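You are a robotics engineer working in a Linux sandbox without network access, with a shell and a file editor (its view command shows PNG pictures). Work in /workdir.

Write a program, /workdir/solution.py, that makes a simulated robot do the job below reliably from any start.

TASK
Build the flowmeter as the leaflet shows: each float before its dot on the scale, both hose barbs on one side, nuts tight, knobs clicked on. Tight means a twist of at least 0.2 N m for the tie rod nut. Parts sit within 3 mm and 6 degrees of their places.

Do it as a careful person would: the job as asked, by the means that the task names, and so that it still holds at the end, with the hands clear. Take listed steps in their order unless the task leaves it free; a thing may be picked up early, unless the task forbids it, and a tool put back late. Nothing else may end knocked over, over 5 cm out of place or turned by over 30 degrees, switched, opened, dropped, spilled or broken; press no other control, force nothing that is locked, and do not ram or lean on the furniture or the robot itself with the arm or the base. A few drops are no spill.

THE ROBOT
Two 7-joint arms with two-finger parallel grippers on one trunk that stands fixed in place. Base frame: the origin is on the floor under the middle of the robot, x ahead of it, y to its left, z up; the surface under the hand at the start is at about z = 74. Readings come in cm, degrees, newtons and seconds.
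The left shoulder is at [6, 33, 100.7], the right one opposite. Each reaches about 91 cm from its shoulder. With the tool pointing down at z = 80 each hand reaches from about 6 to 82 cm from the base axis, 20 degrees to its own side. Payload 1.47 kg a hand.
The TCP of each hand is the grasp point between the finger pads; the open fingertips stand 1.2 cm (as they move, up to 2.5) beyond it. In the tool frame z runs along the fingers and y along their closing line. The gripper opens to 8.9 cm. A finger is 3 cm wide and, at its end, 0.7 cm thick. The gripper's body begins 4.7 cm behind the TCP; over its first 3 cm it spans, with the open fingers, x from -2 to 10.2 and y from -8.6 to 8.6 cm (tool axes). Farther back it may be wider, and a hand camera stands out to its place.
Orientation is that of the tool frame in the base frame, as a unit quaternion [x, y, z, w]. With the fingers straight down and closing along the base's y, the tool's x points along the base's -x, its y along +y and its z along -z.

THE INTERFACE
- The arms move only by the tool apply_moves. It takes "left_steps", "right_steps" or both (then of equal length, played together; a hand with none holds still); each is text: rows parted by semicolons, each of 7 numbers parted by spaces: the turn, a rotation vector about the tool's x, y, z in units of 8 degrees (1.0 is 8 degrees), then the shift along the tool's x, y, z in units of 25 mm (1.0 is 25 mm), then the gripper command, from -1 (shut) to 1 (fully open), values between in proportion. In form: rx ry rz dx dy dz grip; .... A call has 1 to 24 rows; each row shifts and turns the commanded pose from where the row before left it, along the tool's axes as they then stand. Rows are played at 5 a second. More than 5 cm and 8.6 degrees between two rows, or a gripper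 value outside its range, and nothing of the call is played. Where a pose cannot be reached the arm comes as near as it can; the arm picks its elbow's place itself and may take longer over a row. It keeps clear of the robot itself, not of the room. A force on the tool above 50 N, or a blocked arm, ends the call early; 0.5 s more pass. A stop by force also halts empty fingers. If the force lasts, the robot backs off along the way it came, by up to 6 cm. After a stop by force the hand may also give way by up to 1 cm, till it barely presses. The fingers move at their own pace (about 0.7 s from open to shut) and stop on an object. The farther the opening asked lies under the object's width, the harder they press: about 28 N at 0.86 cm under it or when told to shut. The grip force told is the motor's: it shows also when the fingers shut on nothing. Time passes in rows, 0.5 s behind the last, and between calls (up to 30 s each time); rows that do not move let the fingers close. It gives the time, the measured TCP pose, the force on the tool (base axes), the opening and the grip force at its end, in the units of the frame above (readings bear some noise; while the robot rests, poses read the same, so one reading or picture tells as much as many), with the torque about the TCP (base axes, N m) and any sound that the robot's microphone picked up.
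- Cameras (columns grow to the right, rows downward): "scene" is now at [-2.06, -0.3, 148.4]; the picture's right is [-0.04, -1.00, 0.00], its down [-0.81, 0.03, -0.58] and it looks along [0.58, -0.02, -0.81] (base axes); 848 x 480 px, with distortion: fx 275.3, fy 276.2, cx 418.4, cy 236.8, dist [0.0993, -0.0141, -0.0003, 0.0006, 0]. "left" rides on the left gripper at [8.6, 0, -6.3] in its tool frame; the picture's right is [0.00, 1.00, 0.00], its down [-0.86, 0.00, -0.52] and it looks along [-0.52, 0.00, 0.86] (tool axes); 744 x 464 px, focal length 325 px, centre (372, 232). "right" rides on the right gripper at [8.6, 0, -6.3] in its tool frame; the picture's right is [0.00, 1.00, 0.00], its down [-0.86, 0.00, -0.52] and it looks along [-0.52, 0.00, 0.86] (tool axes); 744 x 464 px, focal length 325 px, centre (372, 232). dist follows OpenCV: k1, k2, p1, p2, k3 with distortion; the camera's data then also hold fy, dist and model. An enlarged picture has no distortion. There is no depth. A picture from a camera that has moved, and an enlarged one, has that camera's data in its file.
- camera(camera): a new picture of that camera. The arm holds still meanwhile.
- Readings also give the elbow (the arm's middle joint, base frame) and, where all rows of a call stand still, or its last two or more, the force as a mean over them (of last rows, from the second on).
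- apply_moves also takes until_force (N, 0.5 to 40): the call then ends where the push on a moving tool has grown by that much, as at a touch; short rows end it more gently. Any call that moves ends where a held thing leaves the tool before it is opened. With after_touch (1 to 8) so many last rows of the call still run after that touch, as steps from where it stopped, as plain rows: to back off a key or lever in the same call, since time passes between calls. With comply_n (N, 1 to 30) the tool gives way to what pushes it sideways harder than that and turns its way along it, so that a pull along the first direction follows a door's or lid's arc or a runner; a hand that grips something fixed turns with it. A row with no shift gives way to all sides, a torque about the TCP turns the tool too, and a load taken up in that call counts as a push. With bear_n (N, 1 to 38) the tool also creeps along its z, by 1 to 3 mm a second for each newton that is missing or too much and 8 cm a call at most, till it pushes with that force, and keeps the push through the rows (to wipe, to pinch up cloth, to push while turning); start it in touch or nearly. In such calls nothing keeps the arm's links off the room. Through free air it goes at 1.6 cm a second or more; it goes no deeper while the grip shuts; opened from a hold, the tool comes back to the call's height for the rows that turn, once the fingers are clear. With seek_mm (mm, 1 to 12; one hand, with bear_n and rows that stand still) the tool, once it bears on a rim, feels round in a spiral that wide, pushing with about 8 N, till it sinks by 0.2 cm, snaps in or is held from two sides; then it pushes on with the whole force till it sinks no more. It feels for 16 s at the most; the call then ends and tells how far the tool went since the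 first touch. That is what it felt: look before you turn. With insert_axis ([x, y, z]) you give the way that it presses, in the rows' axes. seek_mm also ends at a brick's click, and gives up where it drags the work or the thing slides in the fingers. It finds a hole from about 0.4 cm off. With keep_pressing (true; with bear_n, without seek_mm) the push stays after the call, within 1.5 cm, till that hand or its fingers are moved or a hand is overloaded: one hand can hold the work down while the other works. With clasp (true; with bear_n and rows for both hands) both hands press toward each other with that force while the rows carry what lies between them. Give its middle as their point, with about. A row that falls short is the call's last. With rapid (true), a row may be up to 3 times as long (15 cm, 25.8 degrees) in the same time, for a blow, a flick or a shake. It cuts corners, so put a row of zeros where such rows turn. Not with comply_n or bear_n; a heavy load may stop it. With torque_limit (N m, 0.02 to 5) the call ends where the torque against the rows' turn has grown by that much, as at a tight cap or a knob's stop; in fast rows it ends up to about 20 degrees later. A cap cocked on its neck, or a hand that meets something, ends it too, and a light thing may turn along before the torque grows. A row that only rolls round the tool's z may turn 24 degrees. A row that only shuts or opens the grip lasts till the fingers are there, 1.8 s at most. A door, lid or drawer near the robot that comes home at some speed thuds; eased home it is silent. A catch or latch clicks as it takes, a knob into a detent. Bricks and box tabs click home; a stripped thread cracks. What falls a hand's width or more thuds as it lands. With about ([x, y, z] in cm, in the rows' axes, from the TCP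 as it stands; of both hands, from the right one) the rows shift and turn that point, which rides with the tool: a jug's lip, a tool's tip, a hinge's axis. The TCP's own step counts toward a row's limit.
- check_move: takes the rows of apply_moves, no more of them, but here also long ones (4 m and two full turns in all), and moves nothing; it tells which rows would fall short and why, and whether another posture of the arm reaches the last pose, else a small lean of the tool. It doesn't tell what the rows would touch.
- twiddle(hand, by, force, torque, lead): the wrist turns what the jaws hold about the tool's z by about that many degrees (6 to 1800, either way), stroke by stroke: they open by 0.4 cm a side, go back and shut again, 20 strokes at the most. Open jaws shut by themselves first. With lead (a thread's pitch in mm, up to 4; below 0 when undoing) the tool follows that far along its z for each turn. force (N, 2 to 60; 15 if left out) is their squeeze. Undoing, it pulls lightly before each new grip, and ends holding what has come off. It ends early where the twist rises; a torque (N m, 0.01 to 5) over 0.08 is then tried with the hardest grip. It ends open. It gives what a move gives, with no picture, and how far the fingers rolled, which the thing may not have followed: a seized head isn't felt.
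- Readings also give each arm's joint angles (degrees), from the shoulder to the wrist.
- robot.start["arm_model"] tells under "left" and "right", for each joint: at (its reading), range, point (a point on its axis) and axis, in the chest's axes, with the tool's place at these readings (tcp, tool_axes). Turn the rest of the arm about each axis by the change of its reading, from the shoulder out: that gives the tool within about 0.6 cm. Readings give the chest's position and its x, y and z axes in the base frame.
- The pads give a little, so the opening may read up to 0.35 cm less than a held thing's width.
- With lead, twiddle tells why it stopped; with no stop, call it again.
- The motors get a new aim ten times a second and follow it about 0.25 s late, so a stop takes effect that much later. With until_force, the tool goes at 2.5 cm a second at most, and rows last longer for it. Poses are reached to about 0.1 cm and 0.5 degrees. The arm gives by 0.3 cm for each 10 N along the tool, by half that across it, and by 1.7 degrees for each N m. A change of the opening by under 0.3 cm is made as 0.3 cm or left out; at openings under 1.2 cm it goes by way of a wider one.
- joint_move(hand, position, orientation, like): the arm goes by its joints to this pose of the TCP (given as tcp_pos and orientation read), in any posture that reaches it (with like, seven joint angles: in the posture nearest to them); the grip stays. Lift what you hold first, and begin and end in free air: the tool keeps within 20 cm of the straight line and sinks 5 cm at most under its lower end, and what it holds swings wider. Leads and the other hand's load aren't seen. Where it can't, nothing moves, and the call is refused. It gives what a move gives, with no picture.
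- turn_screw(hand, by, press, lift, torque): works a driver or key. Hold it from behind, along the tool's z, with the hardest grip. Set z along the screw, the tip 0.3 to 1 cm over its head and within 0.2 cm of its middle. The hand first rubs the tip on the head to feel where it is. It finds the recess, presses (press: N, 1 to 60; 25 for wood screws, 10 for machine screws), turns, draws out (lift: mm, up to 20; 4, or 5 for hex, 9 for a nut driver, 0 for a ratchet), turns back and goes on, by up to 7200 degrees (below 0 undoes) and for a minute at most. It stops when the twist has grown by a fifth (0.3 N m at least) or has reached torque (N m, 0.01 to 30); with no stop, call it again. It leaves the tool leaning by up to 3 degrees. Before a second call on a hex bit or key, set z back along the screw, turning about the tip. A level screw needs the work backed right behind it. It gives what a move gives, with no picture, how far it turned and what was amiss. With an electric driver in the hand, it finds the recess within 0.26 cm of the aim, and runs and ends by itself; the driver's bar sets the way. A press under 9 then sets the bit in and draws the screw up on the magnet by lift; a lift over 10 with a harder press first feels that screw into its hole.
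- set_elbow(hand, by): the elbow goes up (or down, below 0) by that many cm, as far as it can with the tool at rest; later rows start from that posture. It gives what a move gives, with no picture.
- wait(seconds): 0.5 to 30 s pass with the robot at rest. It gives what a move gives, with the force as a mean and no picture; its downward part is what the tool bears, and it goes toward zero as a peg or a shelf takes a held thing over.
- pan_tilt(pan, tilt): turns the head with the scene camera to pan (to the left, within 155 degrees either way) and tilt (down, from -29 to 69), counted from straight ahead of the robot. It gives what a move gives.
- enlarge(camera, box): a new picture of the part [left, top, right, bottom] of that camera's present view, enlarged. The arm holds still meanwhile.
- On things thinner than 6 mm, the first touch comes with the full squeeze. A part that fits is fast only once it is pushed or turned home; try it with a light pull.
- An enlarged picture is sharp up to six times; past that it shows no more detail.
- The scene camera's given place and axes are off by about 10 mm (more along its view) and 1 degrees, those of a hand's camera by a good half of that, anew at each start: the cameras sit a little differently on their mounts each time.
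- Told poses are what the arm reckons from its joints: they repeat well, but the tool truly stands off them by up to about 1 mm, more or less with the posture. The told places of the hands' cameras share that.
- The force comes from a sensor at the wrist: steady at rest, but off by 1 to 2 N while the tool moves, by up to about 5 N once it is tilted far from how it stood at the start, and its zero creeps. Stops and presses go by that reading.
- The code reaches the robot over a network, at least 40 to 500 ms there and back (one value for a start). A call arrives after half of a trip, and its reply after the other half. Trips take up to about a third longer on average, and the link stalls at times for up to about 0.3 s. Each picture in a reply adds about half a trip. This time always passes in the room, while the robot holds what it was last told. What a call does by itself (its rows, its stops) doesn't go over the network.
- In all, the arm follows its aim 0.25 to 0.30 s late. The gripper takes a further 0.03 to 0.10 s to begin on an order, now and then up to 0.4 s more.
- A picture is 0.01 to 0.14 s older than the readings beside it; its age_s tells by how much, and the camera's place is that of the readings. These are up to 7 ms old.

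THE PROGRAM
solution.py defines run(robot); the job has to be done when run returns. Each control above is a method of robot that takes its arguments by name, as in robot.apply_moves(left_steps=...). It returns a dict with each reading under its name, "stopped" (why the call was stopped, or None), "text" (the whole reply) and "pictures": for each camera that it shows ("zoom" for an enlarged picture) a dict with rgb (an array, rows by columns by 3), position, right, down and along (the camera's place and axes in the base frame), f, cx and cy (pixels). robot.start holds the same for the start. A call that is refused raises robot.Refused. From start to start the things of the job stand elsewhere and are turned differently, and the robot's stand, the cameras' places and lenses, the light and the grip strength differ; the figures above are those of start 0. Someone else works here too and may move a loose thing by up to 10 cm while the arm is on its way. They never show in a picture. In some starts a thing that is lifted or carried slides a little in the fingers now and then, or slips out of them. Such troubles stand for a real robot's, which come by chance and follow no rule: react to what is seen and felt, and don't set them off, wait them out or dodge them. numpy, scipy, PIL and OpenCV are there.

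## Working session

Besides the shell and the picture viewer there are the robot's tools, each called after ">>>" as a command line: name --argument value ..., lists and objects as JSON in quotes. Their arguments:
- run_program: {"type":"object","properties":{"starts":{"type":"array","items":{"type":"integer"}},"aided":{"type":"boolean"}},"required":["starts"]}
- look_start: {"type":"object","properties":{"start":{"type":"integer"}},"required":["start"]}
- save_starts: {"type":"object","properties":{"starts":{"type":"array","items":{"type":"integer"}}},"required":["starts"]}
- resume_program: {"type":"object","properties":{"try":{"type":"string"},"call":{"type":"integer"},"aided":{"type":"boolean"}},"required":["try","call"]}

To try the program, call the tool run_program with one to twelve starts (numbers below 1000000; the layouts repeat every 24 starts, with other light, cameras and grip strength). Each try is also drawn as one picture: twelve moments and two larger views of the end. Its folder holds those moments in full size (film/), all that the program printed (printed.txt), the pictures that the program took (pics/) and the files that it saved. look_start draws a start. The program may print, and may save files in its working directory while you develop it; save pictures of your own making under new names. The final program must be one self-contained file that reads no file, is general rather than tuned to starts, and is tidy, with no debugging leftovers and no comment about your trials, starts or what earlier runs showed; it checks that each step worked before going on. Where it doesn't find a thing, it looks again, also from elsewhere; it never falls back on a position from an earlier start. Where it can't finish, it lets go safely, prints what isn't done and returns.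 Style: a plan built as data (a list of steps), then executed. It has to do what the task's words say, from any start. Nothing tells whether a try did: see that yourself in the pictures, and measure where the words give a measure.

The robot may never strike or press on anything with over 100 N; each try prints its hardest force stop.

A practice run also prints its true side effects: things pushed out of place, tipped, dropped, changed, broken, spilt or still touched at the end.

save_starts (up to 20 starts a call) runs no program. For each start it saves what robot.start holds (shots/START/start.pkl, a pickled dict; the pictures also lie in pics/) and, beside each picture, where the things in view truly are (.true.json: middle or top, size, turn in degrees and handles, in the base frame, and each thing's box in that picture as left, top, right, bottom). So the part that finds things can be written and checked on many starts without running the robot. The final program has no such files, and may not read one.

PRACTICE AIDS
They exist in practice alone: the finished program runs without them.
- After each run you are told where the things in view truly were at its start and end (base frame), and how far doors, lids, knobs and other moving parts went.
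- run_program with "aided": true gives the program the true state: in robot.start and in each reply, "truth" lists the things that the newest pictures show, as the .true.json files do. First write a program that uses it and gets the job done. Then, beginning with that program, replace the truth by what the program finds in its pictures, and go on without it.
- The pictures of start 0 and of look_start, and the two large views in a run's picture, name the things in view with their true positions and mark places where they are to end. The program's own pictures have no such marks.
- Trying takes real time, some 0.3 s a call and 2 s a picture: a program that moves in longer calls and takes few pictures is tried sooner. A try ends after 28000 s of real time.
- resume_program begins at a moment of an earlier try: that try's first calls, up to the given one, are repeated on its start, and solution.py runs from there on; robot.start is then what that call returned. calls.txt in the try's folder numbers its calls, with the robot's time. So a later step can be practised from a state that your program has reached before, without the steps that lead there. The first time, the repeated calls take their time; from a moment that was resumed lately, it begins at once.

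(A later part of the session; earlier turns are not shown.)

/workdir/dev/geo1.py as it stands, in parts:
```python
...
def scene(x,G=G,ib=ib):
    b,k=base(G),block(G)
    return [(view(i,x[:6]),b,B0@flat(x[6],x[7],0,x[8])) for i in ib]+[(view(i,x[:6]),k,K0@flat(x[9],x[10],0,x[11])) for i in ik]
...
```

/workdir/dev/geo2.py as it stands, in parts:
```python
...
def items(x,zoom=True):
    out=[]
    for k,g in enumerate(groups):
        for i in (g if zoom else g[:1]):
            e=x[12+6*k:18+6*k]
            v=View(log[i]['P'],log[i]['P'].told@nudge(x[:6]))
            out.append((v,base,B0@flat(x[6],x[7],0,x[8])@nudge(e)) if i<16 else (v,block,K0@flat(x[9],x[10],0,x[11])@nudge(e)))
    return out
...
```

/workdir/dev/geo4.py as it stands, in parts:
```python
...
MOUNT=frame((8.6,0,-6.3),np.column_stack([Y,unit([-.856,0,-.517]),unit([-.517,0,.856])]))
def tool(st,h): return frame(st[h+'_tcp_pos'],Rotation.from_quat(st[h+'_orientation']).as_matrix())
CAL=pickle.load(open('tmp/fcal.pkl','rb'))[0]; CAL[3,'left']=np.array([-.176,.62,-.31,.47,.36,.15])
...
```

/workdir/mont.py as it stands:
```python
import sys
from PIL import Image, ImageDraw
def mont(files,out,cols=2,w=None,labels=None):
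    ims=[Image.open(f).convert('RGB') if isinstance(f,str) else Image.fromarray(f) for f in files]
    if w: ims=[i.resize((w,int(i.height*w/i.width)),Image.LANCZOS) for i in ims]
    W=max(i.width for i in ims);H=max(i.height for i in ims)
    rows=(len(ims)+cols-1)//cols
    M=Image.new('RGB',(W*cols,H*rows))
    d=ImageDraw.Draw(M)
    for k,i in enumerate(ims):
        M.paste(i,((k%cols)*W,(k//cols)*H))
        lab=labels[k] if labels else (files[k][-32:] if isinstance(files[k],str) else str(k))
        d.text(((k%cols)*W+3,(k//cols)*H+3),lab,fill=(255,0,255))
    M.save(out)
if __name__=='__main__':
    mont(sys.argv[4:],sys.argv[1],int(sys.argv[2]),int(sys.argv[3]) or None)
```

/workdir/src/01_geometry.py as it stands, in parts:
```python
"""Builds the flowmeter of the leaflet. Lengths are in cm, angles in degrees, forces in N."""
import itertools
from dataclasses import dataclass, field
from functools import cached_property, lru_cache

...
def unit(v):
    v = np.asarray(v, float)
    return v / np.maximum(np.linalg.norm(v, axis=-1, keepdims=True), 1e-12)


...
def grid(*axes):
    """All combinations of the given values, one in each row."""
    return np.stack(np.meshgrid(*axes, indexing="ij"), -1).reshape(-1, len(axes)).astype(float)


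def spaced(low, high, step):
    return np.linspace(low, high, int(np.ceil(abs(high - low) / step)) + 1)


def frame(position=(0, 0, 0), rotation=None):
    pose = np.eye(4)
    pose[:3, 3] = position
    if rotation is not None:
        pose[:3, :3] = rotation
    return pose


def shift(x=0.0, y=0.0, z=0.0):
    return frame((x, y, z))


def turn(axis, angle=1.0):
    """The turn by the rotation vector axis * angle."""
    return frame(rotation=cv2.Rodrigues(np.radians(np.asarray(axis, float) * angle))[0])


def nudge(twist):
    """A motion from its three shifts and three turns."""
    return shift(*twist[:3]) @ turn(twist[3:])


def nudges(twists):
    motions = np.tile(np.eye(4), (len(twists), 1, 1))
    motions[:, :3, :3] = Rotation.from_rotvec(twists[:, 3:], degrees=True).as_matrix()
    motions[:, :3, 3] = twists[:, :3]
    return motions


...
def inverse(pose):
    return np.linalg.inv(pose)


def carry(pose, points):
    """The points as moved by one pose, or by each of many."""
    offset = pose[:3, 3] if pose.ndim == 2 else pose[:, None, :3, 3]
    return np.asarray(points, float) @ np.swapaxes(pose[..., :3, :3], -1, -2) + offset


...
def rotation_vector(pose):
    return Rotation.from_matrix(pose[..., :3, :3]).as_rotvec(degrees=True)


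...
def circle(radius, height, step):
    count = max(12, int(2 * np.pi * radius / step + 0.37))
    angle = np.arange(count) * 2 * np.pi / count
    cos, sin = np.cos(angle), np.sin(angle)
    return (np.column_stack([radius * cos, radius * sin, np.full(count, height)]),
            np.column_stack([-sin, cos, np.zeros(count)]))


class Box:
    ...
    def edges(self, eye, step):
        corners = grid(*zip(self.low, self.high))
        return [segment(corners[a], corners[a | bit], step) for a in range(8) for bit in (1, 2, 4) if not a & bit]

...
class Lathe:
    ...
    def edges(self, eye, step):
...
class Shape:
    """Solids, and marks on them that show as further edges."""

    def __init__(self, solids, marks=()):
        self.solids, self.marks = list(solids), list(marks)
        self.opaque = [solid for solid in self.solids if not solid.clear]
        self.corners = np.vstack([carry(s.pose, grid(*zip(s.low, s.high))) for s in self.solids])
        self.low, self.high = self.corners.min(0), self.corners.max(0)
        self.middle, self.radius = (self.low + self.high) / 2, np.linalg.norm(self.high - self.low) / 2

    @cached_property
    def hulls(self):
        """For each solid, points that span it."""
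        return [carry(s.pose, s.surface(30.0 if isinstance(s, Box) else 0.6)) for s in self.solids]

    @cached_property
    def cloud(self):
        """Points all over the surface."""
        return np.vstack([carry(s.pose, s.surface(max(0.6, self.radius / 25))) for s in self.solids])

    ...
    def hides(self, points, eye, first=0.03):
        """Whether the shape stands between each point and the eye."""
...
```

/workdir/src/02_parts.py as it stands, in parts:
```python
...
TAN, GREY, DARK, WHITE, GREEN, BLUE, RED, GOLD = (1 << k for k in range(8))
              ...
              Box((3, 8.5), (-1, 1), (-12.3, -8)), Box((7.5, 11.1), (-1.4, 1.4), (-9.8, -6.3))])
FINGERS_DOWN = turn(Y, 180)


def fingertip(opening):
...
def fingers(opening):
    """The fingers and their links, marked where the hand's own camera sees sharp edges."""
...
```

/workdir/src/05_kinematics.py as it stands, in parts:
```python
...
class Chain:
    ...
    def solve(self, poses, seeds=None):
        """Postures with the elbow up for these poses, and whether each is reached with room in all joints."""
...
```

View /workdir/tmp/m.png

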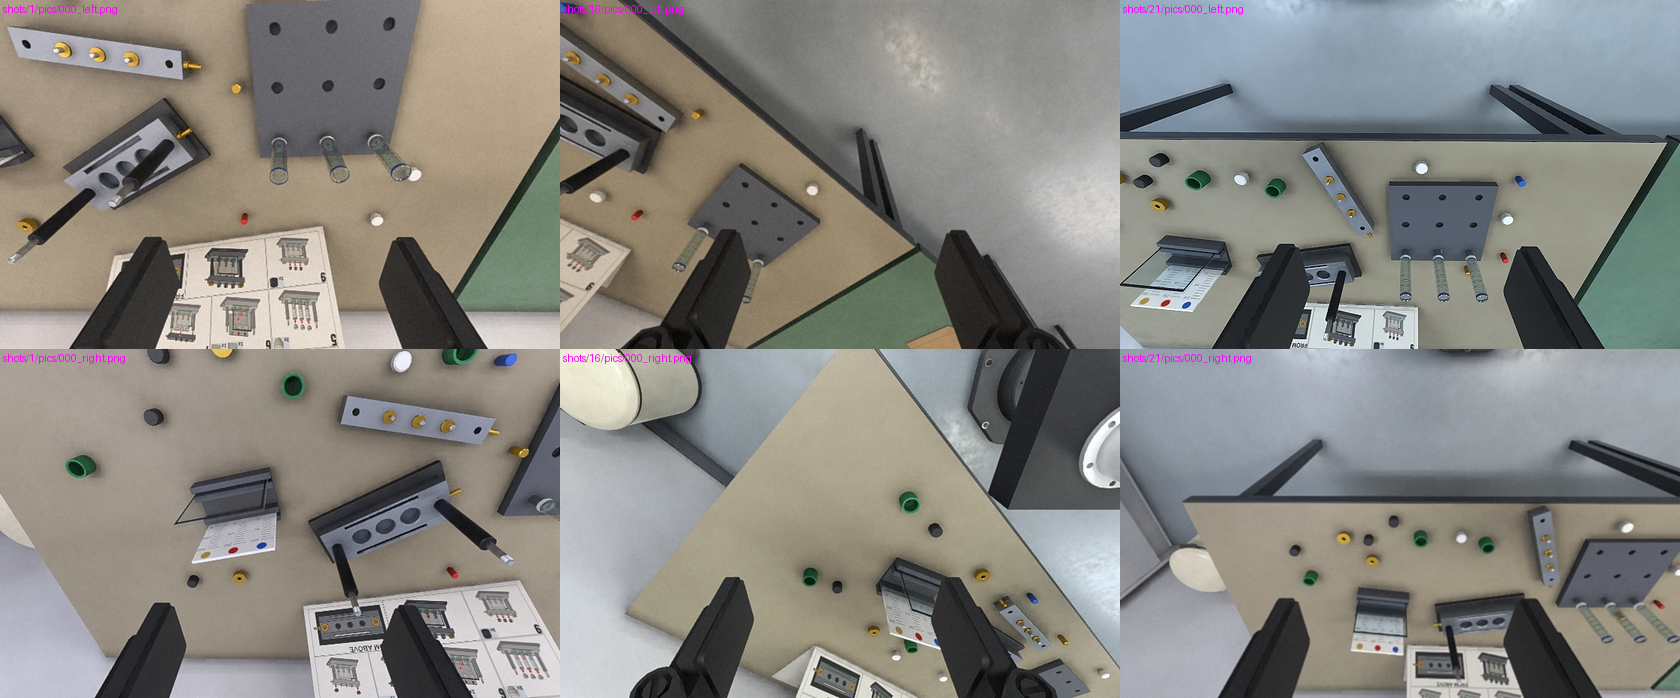

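```bash
cd /workdir
python - <<'E'
import re
p='src/01_geometry.py'; s=open(p).read()
s=s.replace("import itertools\nfrom dataclasses import dataclass, field\n","import copy\nfrom dataclasses import dataclass\n")
s=s.replace('''    @cached_property
    def hulls(self):''','''    def joined(self, others):
        """This shape together with others, given as (shape, pose in this one's frame)."""
        def moved(piece, pose):
            piece = copy.copy(piece)
            piece.pose = pose @ piece.pose
            return piece

        return Shape(self.solids + [moved(solid, pose) for shape, pose in others for solid in shape.solids],
                     self.marks + [moved(mark, pose) for shape, pose in others for mark in shape.marks])

    @cached_property
    def hulls(self):''')
open(p,'w').write(s)
E
cat > src/03_fitting.py <<'E'


# ---------------------------------------------------------------- pictures, and shapes fitted to them

class Picture:
    """The pixels of a picture and the maps made from them. white is the table's tint in that camera, if known."""

    def __init__(self, data, white=None):
        self.rgb = np.ascontiguousarray(data["rgb"], dtype=np.uint8)
        self.f, self.centre = float(data["f"]), np.array([data["cx"], data["cy"]], float)
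        self.size = np.array(self.rgb.shape[1::-1])
        self.tone = cv2.GaussianBlur(np.log(self.rgb.astype(np.float32) + 20), (0, 0), 0.8)
        red, green, blue = cv2.split(np.log(cv2.GaussianBlur(self.rgb.astype(np.float32), (0, 0), 0.8) + 8))
        self.tint = cv2.merge([red - green, green - blue, (red + green + blue) / 3])
        self.table = self.table_tint(white)
        self.maps = {}

    def table_tint(self, known):
        """The table's redness, yellowness and brightness. It is the warmest of the common pale colours."""
        tints = cv2.blur(self.tint, (5, 5))[::4, ::4].reshape(-1, 3)
        if known is None:
            bright = tints[tints[:, 2] > 4.2]
            options = grid(spaced(-0.06, 0.3, 0.01), spaced(0, 0.34, 0.01))
            shares = np.array([(np.abs(bright[:, :2] - option) < 0.02).all(1).mean() for option in options])
            best = options[np.argmax(np.minimum(shares, 0.06) * np.exp(4 * options.sum(1)) + shares)]
            known = np.median(bright[(np.abs(bright[:, :2] - best) < 0.04).all(1)], axis=0)
        alike = (np.abs(tints - known) < (0.05, 0.06, 0.6)).all(1)
        return np.median(tints[alike], axis=0) if alike.mean() > 0.12 else known

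    @cached_property
    def colours(self):
        """The colour of each pixel, as one of the flags TAN to GOLD."""
        redder, yellower, brighter = cv2.split(self.tint - self.table.astype(np.float32))
        rules = ((GREEN, (redder < -0.28) & (yellower > -0.2)), (BLUE, yellower < -0.45), (RED, redder > 0.55),
                 (GOLD, yellower > 0.25), (DARK, brighter < -0.85),
                 (TAN, (np.abs(redder) < 0.06) & (np.abs(yellower - 0.02) < 0.1) & (brighter < 0.3)),
                 (WHITE, brighter > 0.22))
        return np.select([rule for _, rule in rules], [colour for colour, _ in rules], GREY).astype(np.uint8)

    def edge_maps(self, slack):
        """For eight directions: how well an edge within slack pixels runs that way."""
        if slack not in self.maps:
            dx, dy = (cv2.Sobel(self.tone, cv2.CV_32F, *order, scale=1 / 8) for order in ((1, 0), (0, 1)))
            xx, yy, xy = (cv2.GaussianBlur((a * b).sum(2), (0, 0), 1.0) for a, b in ((dx, dx), (dy, dy), (dx, dy)))
            disc = cv2.getStructuringElement(cv2.MORPH_ELLIPSE, (2 * slack + 1,) * 2)
            maps = []
            for angle in np.arange(8) * np.pi / 4:
                energy = np.maximum((xx - yy) * np.cos(angle) + 2 * xy * np.sin(angle) - 0.5 * (xx + yy), 0)
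                strength = cv2.dilate(energy / (energy + 0.03 ** 2), disc)
                maps.append(cv2.GaussianBlur(strength, (0, 0), 0.6 * slack + 0.3))
            self.maps[slack] = (maps - 0.5 * np.mean(maps, axis=0)).astype(np.float16)
        return self.maps[slack]


class Camera:
    """A pinhole camera: its pose, focal length, centre and size."""

    def __init__(self, pose, f, centre, size):
        self.pose, self.f, self.centre, self.size = pose, f, centre, size
        self.eye = pose[:3, 3]

    def depth(self, points):
        return (points - self.eye) @ self.pose[:3, 2]

    def project(self, points):
        seen = (points - self.eye) @ self.pose[:3, :3]
        return self.centre + self.f * seen[..., :2] / np.maximum(seen[..., 2:], 0.5)

    def at_height(self, pixels, height):
        across = (np.asarray(pixels, float) - self.centre) / self.f
        rays = np.concatenate([across, np.ones_like(across[..., :1])], -1) @ self.pose[:3, :3].T
        return self.eye + rays * (height - self.eye[2]) / np.minimum(rays[..., 2:], -1e-3)

    def inside(self, pixels, margin=0.0):
        return np.all((pixels >= margin) & (pixels <= self.size - 1 - margin), axis=-1)

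    def scale(self, point):
        """Pixels to the cm at that point."""
        return self.f / np.maximum(self.depth(point), 1.0)

    def silhouette(self, placed, margin=0):
        """The pixels that these (shape, pose) pairs cover."""
        mask = np.zeros(self.size[::-1], np.uint8)
        for shape, pose in placed:
            for hull in shape.hulls:
                points = carry(pose, hull)
                if self.depth(points).min() > 0.6:
                    cv2.fillConvexPoly(mask, cv2.convexHull(np.round(self.project(points)).astype(np.int32)), 1)
        return cv2.dilate(mask, np.ones((2 * margin + 1,) * 2, np.uint8)) > 0

    def lookup(self, image, points):
        """The image's value at each point, zero outside it."""
        pixels = np.round(self.project(points)).astype(int)
        inside = self.inside(pixels) & (self.depth(points) > 1)
        return image[pixels[..., 1] * inside, pixels[..., 0] * inside] * inside


class View(Camera):
    """A picture, where its camera stood, and the (shape, pose) pairs that may be in the way."""

    def __init__(self, picture, pose, screens=()):
        super().__init__(pose, picture.f, picture.centre, picture.size)
        self.picture, self.screens = picture, list(screens)

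    def behind(self, screens):
        return View(self.picture, self.pose, self.screens + list(screens))

    @cached_property
    def colours(self):
        """The picture's colours, zero where a screen is."""
        return self.picture.colours * ~self.silhouette(self.screens, 4)

    def screened(self, points):
        hidden = np.zeros(len(points), bool)
        for shape, pose in self.screens:
            back, live = inverse(pose), np.flatnonzero(~hidden)
            hidden[live] = shape.hides(carry(back, points[live]), carry(back, self.eye))
        return hidden

    def outline(self, shape, pose, spacing=5.0, margin=2.0):
        """The edge points that should show (in the shape's frame), their pixels and the edges' normals."""
        eye = carry(inverse(pose), self.eye)
        step = max(spacing / self.scale(carry(pose, shape.middle)), shape.radius / 100)
        points, directions, marked = shape.edges(eye, step)
        placed = carry(pose, points)
        pixels = self.project(placed)
        along = self.project(placed + 0.01 * directions @ pose[:3, :3].T) - pixels
        keep = np.flatnonzero(self.inside(pixels, margin) & (self.depth(placed) > 2)
                              & (np.linalg.norm(along, axis=1) > 0.002 * self.scale(placed)))
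        keep = keep[~shape.hides(points[keep], eye, np.where(marked[keep], 0.45, 0.03))]
        keep = keep[~self.screened(placed[keep])]
        return points[keep], pixels[keep], unit(along[keep, ::-1] * (1, -1))

    def nearest_edges(self, pixels, normals, reach):
        """How far along each normal the likeliest edge lies, and how clear it is (0 to 1)."""
        if not len(pixels):
            return np.zeros(0), np.zeros(0)
        offsets = np.arange(-np.ceil(reach) - 2, np.ceil(reach) + 2.1, 0.5)
        beside = normals[:, None, None, ::-1] * (1, -1) * np.arange(-2, 3)[:, None]
        places = pixels[:, None, None] + normals[:, None, None] * offsets[:, None, None] + beside
        profile = cv2.remap(self.picture.tone, places.reshape(len(pixels), -1, 2).astype(np.float32), None,
                            cv2.INTER_LINEAR, borderMode=cv2.BORDER_REPLICATE).reshape(len(pixels), -1, 5, 3).mean(2)
        slope = np.linalg.norm(profile[:, 2:] - profile[:, :-2], axis=2)
        before, here, after, offsets = slope[:, :-2], slope[:, 1:-1], slope[:, 2:], offsets[2:-2]
        clear = np.where((here >= before) & (here > after), np.clip((here - 0.012) / (here + 0.04), 0, 1), 0)
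        best = np.argmax(clear * np.sqrt(here) * np.exp(-2 * (offsets / reach) ** 2), axis=1)
        pick = np.arange(len(pixels)), best
        bend = np.minimum(before[pick] - 2 * here[pick] + after[pick], -1e-9)
        return offsets[best] + np.clip(0.25 * (before[pick] - after[pick]) / bend, -0.5, 0.5), clear[pick]

    def support(self, shape, pose):
        """How many points of the shape's edges the picture shows in place, and how many were tested."""
        _, pixels, normals = self.outline(shape, pose)
        slack = 0.6 + 0.04 * self.scale(carry(pose, shape.middle))
        offset, clear = self.nearest_edges(pixels, normals, 2 * slack)
        return (np.minimum(2.5 * clear, 1) * np.exp(-0.5 * (offset / slack) ** 4)).sum(), len(pixels)


def align(scene, spread, reaches, start=None):
    """Fits numbers to pictures. scene(numbers) lists (view, shape, pose); spread is their doubt about zero."""
    spread = np.asarray(spread, float)
    numbers = np.zeros(len(spread)) if start is None else np.array(start, float)
    for reach in reaches:
        matches = []
        for view, shape, pose in scene(numbers):
            points, pixels, normals = view.outline(shape, pose)
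            offset, clear = view.nearest_edges(pixels, normals, reach)
            matches.append((points, normals, (pixels * normals).sum(1) + offset, clear))

        def misfit(numbers):
            return np.concatenate([(view.project(carry(pose, points)) * normals).sum(1) - found for
                                   (view, _, pose), (points, normals, found, _) in zip(scene(numbers), matches)])

        error, clear = misfit(numbers), np.concatenate([match[3] for match in matches])
        slopes = np.column_stack([(misfit(numbers + 1e-3 * step) - error) / 1e-3 for step in np.eye(len(spread))])
        change = np.zeros(len(spread))
        for width in np.linspace(0.6, 0.25, 6) * reach:
            weighted = slopes.T * clear / (1 + ((error + slopes @ change) / width) ** 2) ** 2 / 4
            change = -np.linalg.solve(weighted @ slopes + np.diag(spread ** -2),
                                      weighted @ error + numbers / spread ** 2)
        numbers += change
    return numbers


def edge_scores(view, shape, pose, motions, slack):
    """How well the shape's edges meet the picture's after each of many small motions in its frame."""
    points, _, normals = view.outline(shape, pose, spacing=max(4, 1.5 * slack), margin=-20)
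    if len(points) < 8:
        return np.zeros(len(motions))
    thin = len(points) // 250 + 1
    way = np.round(np.arctan2(normals[::thin, 1], normals[::thin, 0]) * 8 / np.pi).astype(int) % 8
    maps, scores = view.picture.edge_maps(slack), []
    for some in np.array_split(pose @ motions, len(motions) // 2000 + 1):
        moved = np.round(view.project(carry(some, points[::thin]))).astype(int)
        inside = view.inside(moved)
        scores.append((maps[way, moved[..., 1] * inside, moved[..., 0] * inside] * inside).sum(1, dtype=float))
    return np.concatenate(scores) * thin


@dataclass
class Fit:
    pose: np.ndarray
    support: float  # the share of the tested edge points that were found in place
    tested: int


def judge(views, shape, pose):
    found, tested = np.sum([view.support(shape, pose) for view in views], axis=0)
    return Fit(pose, found / (tested + 3), int(tested))


def fit(views, shape, guess, doubt, play=(0,) * 6, pivot=None, tries=3):
    """The pose near the guess that the views show.

    doubt and play hold three shifts and three turns in the pivot's frame: the first are searched through, the second
    only adjusted at the end.
    """
    doubt, spread = np.asarray(doubt, float), np.maximum(doubt, play)
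    free = np.flatnonzero(spread)
    inner = shift(*shape.middle) if pivot is None else inverse(guess) @ pivot
    lever = np.radians(0.7 * np.linalg.norm(shape.corners - inner[:3, 3], axis=1).max())
    pixels = max(view.scale(carry(guess, shape.middle)) for view in views) * np.repeat([1, lever], 3)
    slack = next(s for s in (2, 3, 4, 6, 9, 13, 20, 30, 50, 200) if np.prod(doubt * pixels // (1.5 * s) * 2 + 1) < 9000)
    twists = grid(*(np.linspace(-d, d, 2 * n + 1) * (n > 0) for d, n in
                    zip(doubt, (doubt * pixels // (1.5 * slack)).astype(int))))
    scores = sum(edge_scores(view, shape, guess, inner @ nudges(twists) @ inverse(inner), slack) for view in views)
    scores *= 1 - 0.1 * ((twists[:, free] / spread[free]) ** 2).mean(1)
    reaches = [reach for reach in (22, 14, 9, 6, 4) if reach <= 2 * slack] + [3, 2.5, 2]

    def posed(numbers):
        return guess @ inner @ nudge(np.bincount(free, numbers, 6)) @ inverse(inner)

    fits, enough = [], 0.8 * scores.max()
    while not fits or len(fits) < tries and scores.max() > max(enough, 0):
        start = twists[np.argmax(scores)]
        scores[(np.abs(twists - start) * pixels).max(1) < 3.2 * slack] = -1
        numbers = align(lambda n: [(view, shape, posed(n)) for view in views], spread[free], reaches, start[free])
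        fits.append(judge(views, shape, posed(numbers)))
    return max(fits, key=lambda found: found.support)


def calibrate(shots):
    """Where a hand's camera sits in the tool frame, from (picture, opening) pairs that show the fingers."""
    picture, opening = shots[0]
    rough = fit([View(picture, MOUNT)], fingers(opening), np.eye(4), (1.2, 1.2, 1.5, 0, 0, 0), pivot=MOUNT)
    start = np.append((inverse(rough.pose @ MOUNT) @ MOUNT)[:3, 3], np.zeros(3))
    numbers = align(lambda n: [(View(picture, MOUNT @ nudge(n)), fingers(opening), np.eye(4))
                               for picture, opening in shots], (0.7, 0.7, 1, 1, 1, 1), (9, 6, 4, 3, 3, 2, 2), start)
    mount = MOUNT @ nudge(numbers)
    return mount, judge([View(shots[-1][0], mount)], fingers(shots[-1][1]), np.eye(4)).support
E
cat >> src/02_parts.py <<'E'
E
python - <<'E'
p='/workdir/src/02_parts.py'; s=open(p).read()
s=s.replace("FINGERS_DOWN = turn(Y, 180)\n","FINGERS_DOWN = turn(Y, 180)\nMOUNT = frame((8.6, 0, -6.3), np.column_stack([Y, unit((-0.856, 0, -0.517)), unit((-0.517, 0, 0.856))]))\n")
open(p,'w').write(s)
E
cat > dev/common.py <<'E'
import sys,pickle,glob,json,time,os
sys.path.insert(0,'/workdir')
from mont import mont
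for f in sorted(glob.glob('/workdir/src/[0-9]*.py')):
    exec(compile(open(f).read(),f,'exec'))
np.set_printoptions(precision=3,suppress=True,linewidth=160)
def draw(view,items,col=(255,0,255),im=None):
    im=view.picture.rgb.copy() if im is None else im
    for shape,pose in items:
        _,px,n=view.outline(shape,pose,spacing=4)
        for u in px: cv2.circle(im,(int(round(u[0]*16)),int(round(u[1]*16))),10,col,-1,cv2.LINE_AA,4)
    return im
PAL=np.zeros((256,3),np.uint8)
for c,v in ((TAN,(190,160,120)),(GREY,(120,120,130)),(DARK,(30,30,30)),(WHITE,(255,255,255)),(GREEN,(0,200,0)),(BLUE,(0,60,255)),(RED,(255,0,0)),(GOLD,(255,220,0))): PAL[c]=v
PAL[0]=(120,0,120)
def toolpose(st,h): return frame(st[h+'_tcp_pos'],Rotation.from_quat(st[h+'_orientation']).as_matrix())
def shot(n): return pickle.load(open(f'/workdir/shots/{n}/start.pkl','rb'))
def truth(n):
    t=json.load(open(f'/workdir/shots/{n}/pics/000_scene.true.json')); return t['things'] if isinstance(t,dict) else t
def geofit(items,G,x,sp,fixed=(),reaches=(8,6,4,3,3,2.5,2,2),gs=.15):
    """items(x) -> [(view, shapefn, pose)]"""
    keys=[k for k in G if k not in fixed]; nx=len(x); x=np.array(x,float)
    from scipy.spatial import cKDTree
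    for reach in reaches:
        M=[]
        for v,sf,p in items(x):
            s=sf(G);eye=carry(inverse(p),v.eye); step=max(5/v.scale(carry(p,s.middle)),s.radius/100)
            pts,px,n=v.outline(s,p); off,cl=v.nearest_edges(px,n,reach)
            idx=cKDTree(s.edges(eye,step)[0]).query(pts)[1]
            M.append((eye,step,idx,n,(px*n).sum(1)+off,cl,pts))
        def res(x,g=None):
            return np.concatenate([(v.project(carry(p,pts if g is None else sf(g).edges(e,st)[0][idx]))*n).sum(1)-fo for (v,sf,p),(e,st,idx,n,fo,cl,pts) in zip(items(x),M)])
        r=res(x); J=np.column_stack([(res(x+1e-4*e)-r)/1e-4 for e in np.eye(nx)]+[(res(x,{**G,k:G[k]+1e-7})-r)/1e-7 for k in keys]); cl=np.concatenate([m[5] for m in M]); d=np.zeros(J.shape[1])
        P=np.r_[np.array(sp,float)**-2,np.ones(len(keys))/gs**2]
        for _ in range(8):
            W=J.T*cl/(1+((r+J@d)/(.3*reach))**2)**2/4; d=-np.linalg.solve(W@J+np.diag(P),W@r+P*np.r_[x,np.zeros(len(keys))])
        x=x+d[:nx]; G={**G,**{k:G[k]+e for k,e in zip(keys,d[nx:])}}
    print({k:round(float(v),3) for k,v in G.items()},'med',np.median(abs(r)))
    return G,x
E
cat > dev/t1.py <<'E'
exec(open('/workdir/dev/common.py').read())
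cal={};ims=[]
for n in range(24):
    S=shot(n)
    for h in('left','right'):
        t=time.time();P=Picture(S['pictures'][h]); m,s=calibrate([(P,8.87)]); cal[n,h]=m
        E=inverse(MOUNT)@m; print(n,h,P.table,E[:3,3],rotation_vector(E),'%.2f %.1fs'%(s,time.time()-t))
        v=View(P,toolpose(S,h)@m,[(fingers(8.87),toolpose(S,h))]); ims.append(PAL[v.colours])
pickle.dump(cal,open('tmp/cal0.pkl','wb'))
mont(ims,'tmp/m.png',8,250)
E
python dev/t1.py
```

```text
0 left [0.053 0.192 5.14 ] [0.069 0.191 0.057] [-0.191  0.569 -0.249] 0.91 1.0s
0 right [0.036 0.198 4.97 ] [ 0.101 -0.237 -0.365] [-0.006 -0.235  0.295] 0.87 0.9s
1 left [0.099 0.157 5.027] [ 0.034 -0.109  0.499] [ 0.008  0.064 -0.041] 0.91 0.9s
1 right [0.061 0.082 5.011] [-0.154 -0.886  0.227] [ 0.047 -0.201 -0.494] 0.93 0.9s
2 left [0.035 0.129 5.109] [-0.464  0.172 -0.14 ] [ 0.178 -0.328  0.283] 0.94 0.9s
2 right [0.059 0.137 5.073] [-0.088 -0.424  0.799] [0.028 0.241 0.103] 0.88 0.9s
3 left [0.126 0.254 4.987] [-0.158  0.551 -0.231] [0.242 0.335 0.197] 0.94 0.9s
3 right [0.136 0.251 4.996] [-0.107 -0.061  1.133] [-0.126 -0.189  0.006] 0.97 0.8s
4 left [0.053 0.031 5.085] [ 0.09  -0.13  -0.056] [-0.141 -0.401  0.12 ] 0.89 0.9s
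4 right [0.052 0.105 4.955] [ 0.302 -0.059 -0.136] [0.203 0.064 0.254] 0.91 0.9s
5 left [0.063 0.17  4.943] [ 0.288 -0.401  0.909] [ 0.169 -0.547 -0.342] 0.95 0.9s
5 right [0.22  0.247 4.936] [ 0.143  0.227 -1.082] [-0.146  0.174 -0.226] 0.86 0.9s
6 left [0.142 0.231 5.112] [-0.236  0.258 -0.458] [ 0.009 -0.013  0.105] 0.91 0.9s
6 right [0.078 0.165 4.883] [ 0.041  0.23  -0.218] [-0.099  0.184 -0.764] 0.90 0.9s
7 left [0.103 0.189 5.057] [-0.014  0.281  0.07 ] [0.085 0.501 0.244] 0.95 0.9s
7 right [0.106 0.214 5.121] [0.166 0.101 0.152] [ 0.333 -0.125  0.497] 0.89 0.9s
8 left [0.049 0.084 5.26 ] [0.056 0.143 0.038] [-0.203  0.448  0.169] 0.94 0.9s
8 right [0.073 0.101 5.286] [-0.256 -0.085  1.492] [ 0.364 -0.388  0.082] 0.95 0.9s
9 left [0.046 0.148 4.987] [-0.301 -0.635 -1.417] [ 0.087 -0.353 -0.546] 0.98 0.9s
9 right [0.065 0.13  4.863] [0.149 0.023 0.542] [ 0.173  0.082 -0.306] 0.93 0.9s
10 left [0.068 0.141 5.168] [-0.148 -0.095  0.362] [-0.008  0.354  0.441] 0.90 0.9s
10 right [0.089 0.142 4.986] [ 0.532  0.466 -1.051] [ 0.011 -0.052 -0.52 ] 0.97 0.9s
11 left [0.064 0.175 5.013] [0.582 0.32  0.785] [-0.047 -0.073  0.048] 0.93 0.9s
11 right [0.084 0.182 4.892] [-0.141 -0.612 -0.545] [0.221 0.354 0.049] 0.96 0.9s
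12 left [0.057 0.126 4.954] [-0.239  0.03   0.664] [ 0.081  0.072 -0.103] 0.94 0.8s
12 right [0.092 0.154 4.959] [-0.22  -0.035  0.564] [-0.047  0.34   0.319] 0.93 0.9s
13 left [0.089 0.181 5.136] [-0.613  0.733  0.732] [-0.019  0.108  0.034] 0.95 0.9s
13 right [0.123 0.191 5.051] [-0.067  0.599 -0.53 ] [-0.043 -0.64  -0.142] 0.92 0.9s
14 left [0.051 0.159 5.017] [ 0.135  0.006 -0.001] [-0.211  0.026  0.289] 0.91 0.9s
14 right [0.079 0.174 4.928] [-0.139  0.303  0.573] [ 0.175 -0.395 -0.849] 0.97 0.9s
15 left [0.079 0.219 4.963] [-0.253 -0.172  0.64 ] [1.053 0.    0.023] 0.91 0.9s
15 right [0.069 0.193 5.044] [-0.2   -0.278  0.491] [ 0.487  0.188 -0.082] 0.94 0.9s
16 left [0.003 0.017 5.014] [-0.114 -0.038 -0.444] [ 0.004 -0.057 -0.161] 0.94 0.9s
16 right [0.042 0.14  5.071] [-0.033 -0.038 -0.887] [ 0.152 -0.282  0.034] 0.95 0.9s
17 left [0.119 0.225 4.933] [-0.225  0.124 -0.512] [0.066 0.616 0.092] 0.93 0.9s
17 right [0.024 0.141 4.883] [ 0.198 -0.485 -1.024] [-0.179  0.415 -0.303] 0.97 0.9s
18 left [0.137 0.214 4.995] [0.283 0.712 0.138] [-0.163 -0.29  -0.346] 0.96 0.9s
18 right [0.062 0.173 4.973] [-0.881 -0.018  0.351] [-0.128  0.202 -0.408] 0.98 0.9s
19 left [0.075 0.169 5.058] [-0.129  0.307  0.057] [0.177 0.252 0.107] 0.95 0.9s
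19 right [0.067 0.127 5.113] [ 0.217  0.097 -0.265] [ 0.118 -0.587 -0.309] 0.90 0.9s
20 left [0.004 0.118 5.063] [-0.876 -0.197 -0.454] [0.288 0.532 0.143] 0.98 0.9s
20 right [0.029 0.112 4.971] [ 0.203  0.742 -1.056] [-0.347 -0.377 -0.432] 0.92 0.9s
21 left [-0.006  0.087  5.028] [-0.225 -0.44   0.107] [ 0.487 -0.477 -0.466] 0.93 0.9s
21 right [0.054 0.118 5.014] [-0.312 -0.679  0.152] [ 0.127  0.07  -0.084] 0.94 0.9s
22 left [0.016 0.132 5.027] [-0.457 -0.007 -1.386] [0.019 0.074 0.337] 0.95 0.9s
22 right [0.089 0.16  4.929] [-0.049 -0.16   1.62 ] [0.263 0.22  0.522] 0.98 0.9s
23 left [0.083 0.196 5.066] [0.282 0.244 0.667] [ 0.332 -0.474 -0.127] 0.95 0.9s
23 right [0.063 0.172 5.154] [ 0.007  0.217 -0.728] [ 0.382 -0.098 -0.016] 0.93 0.9s
```

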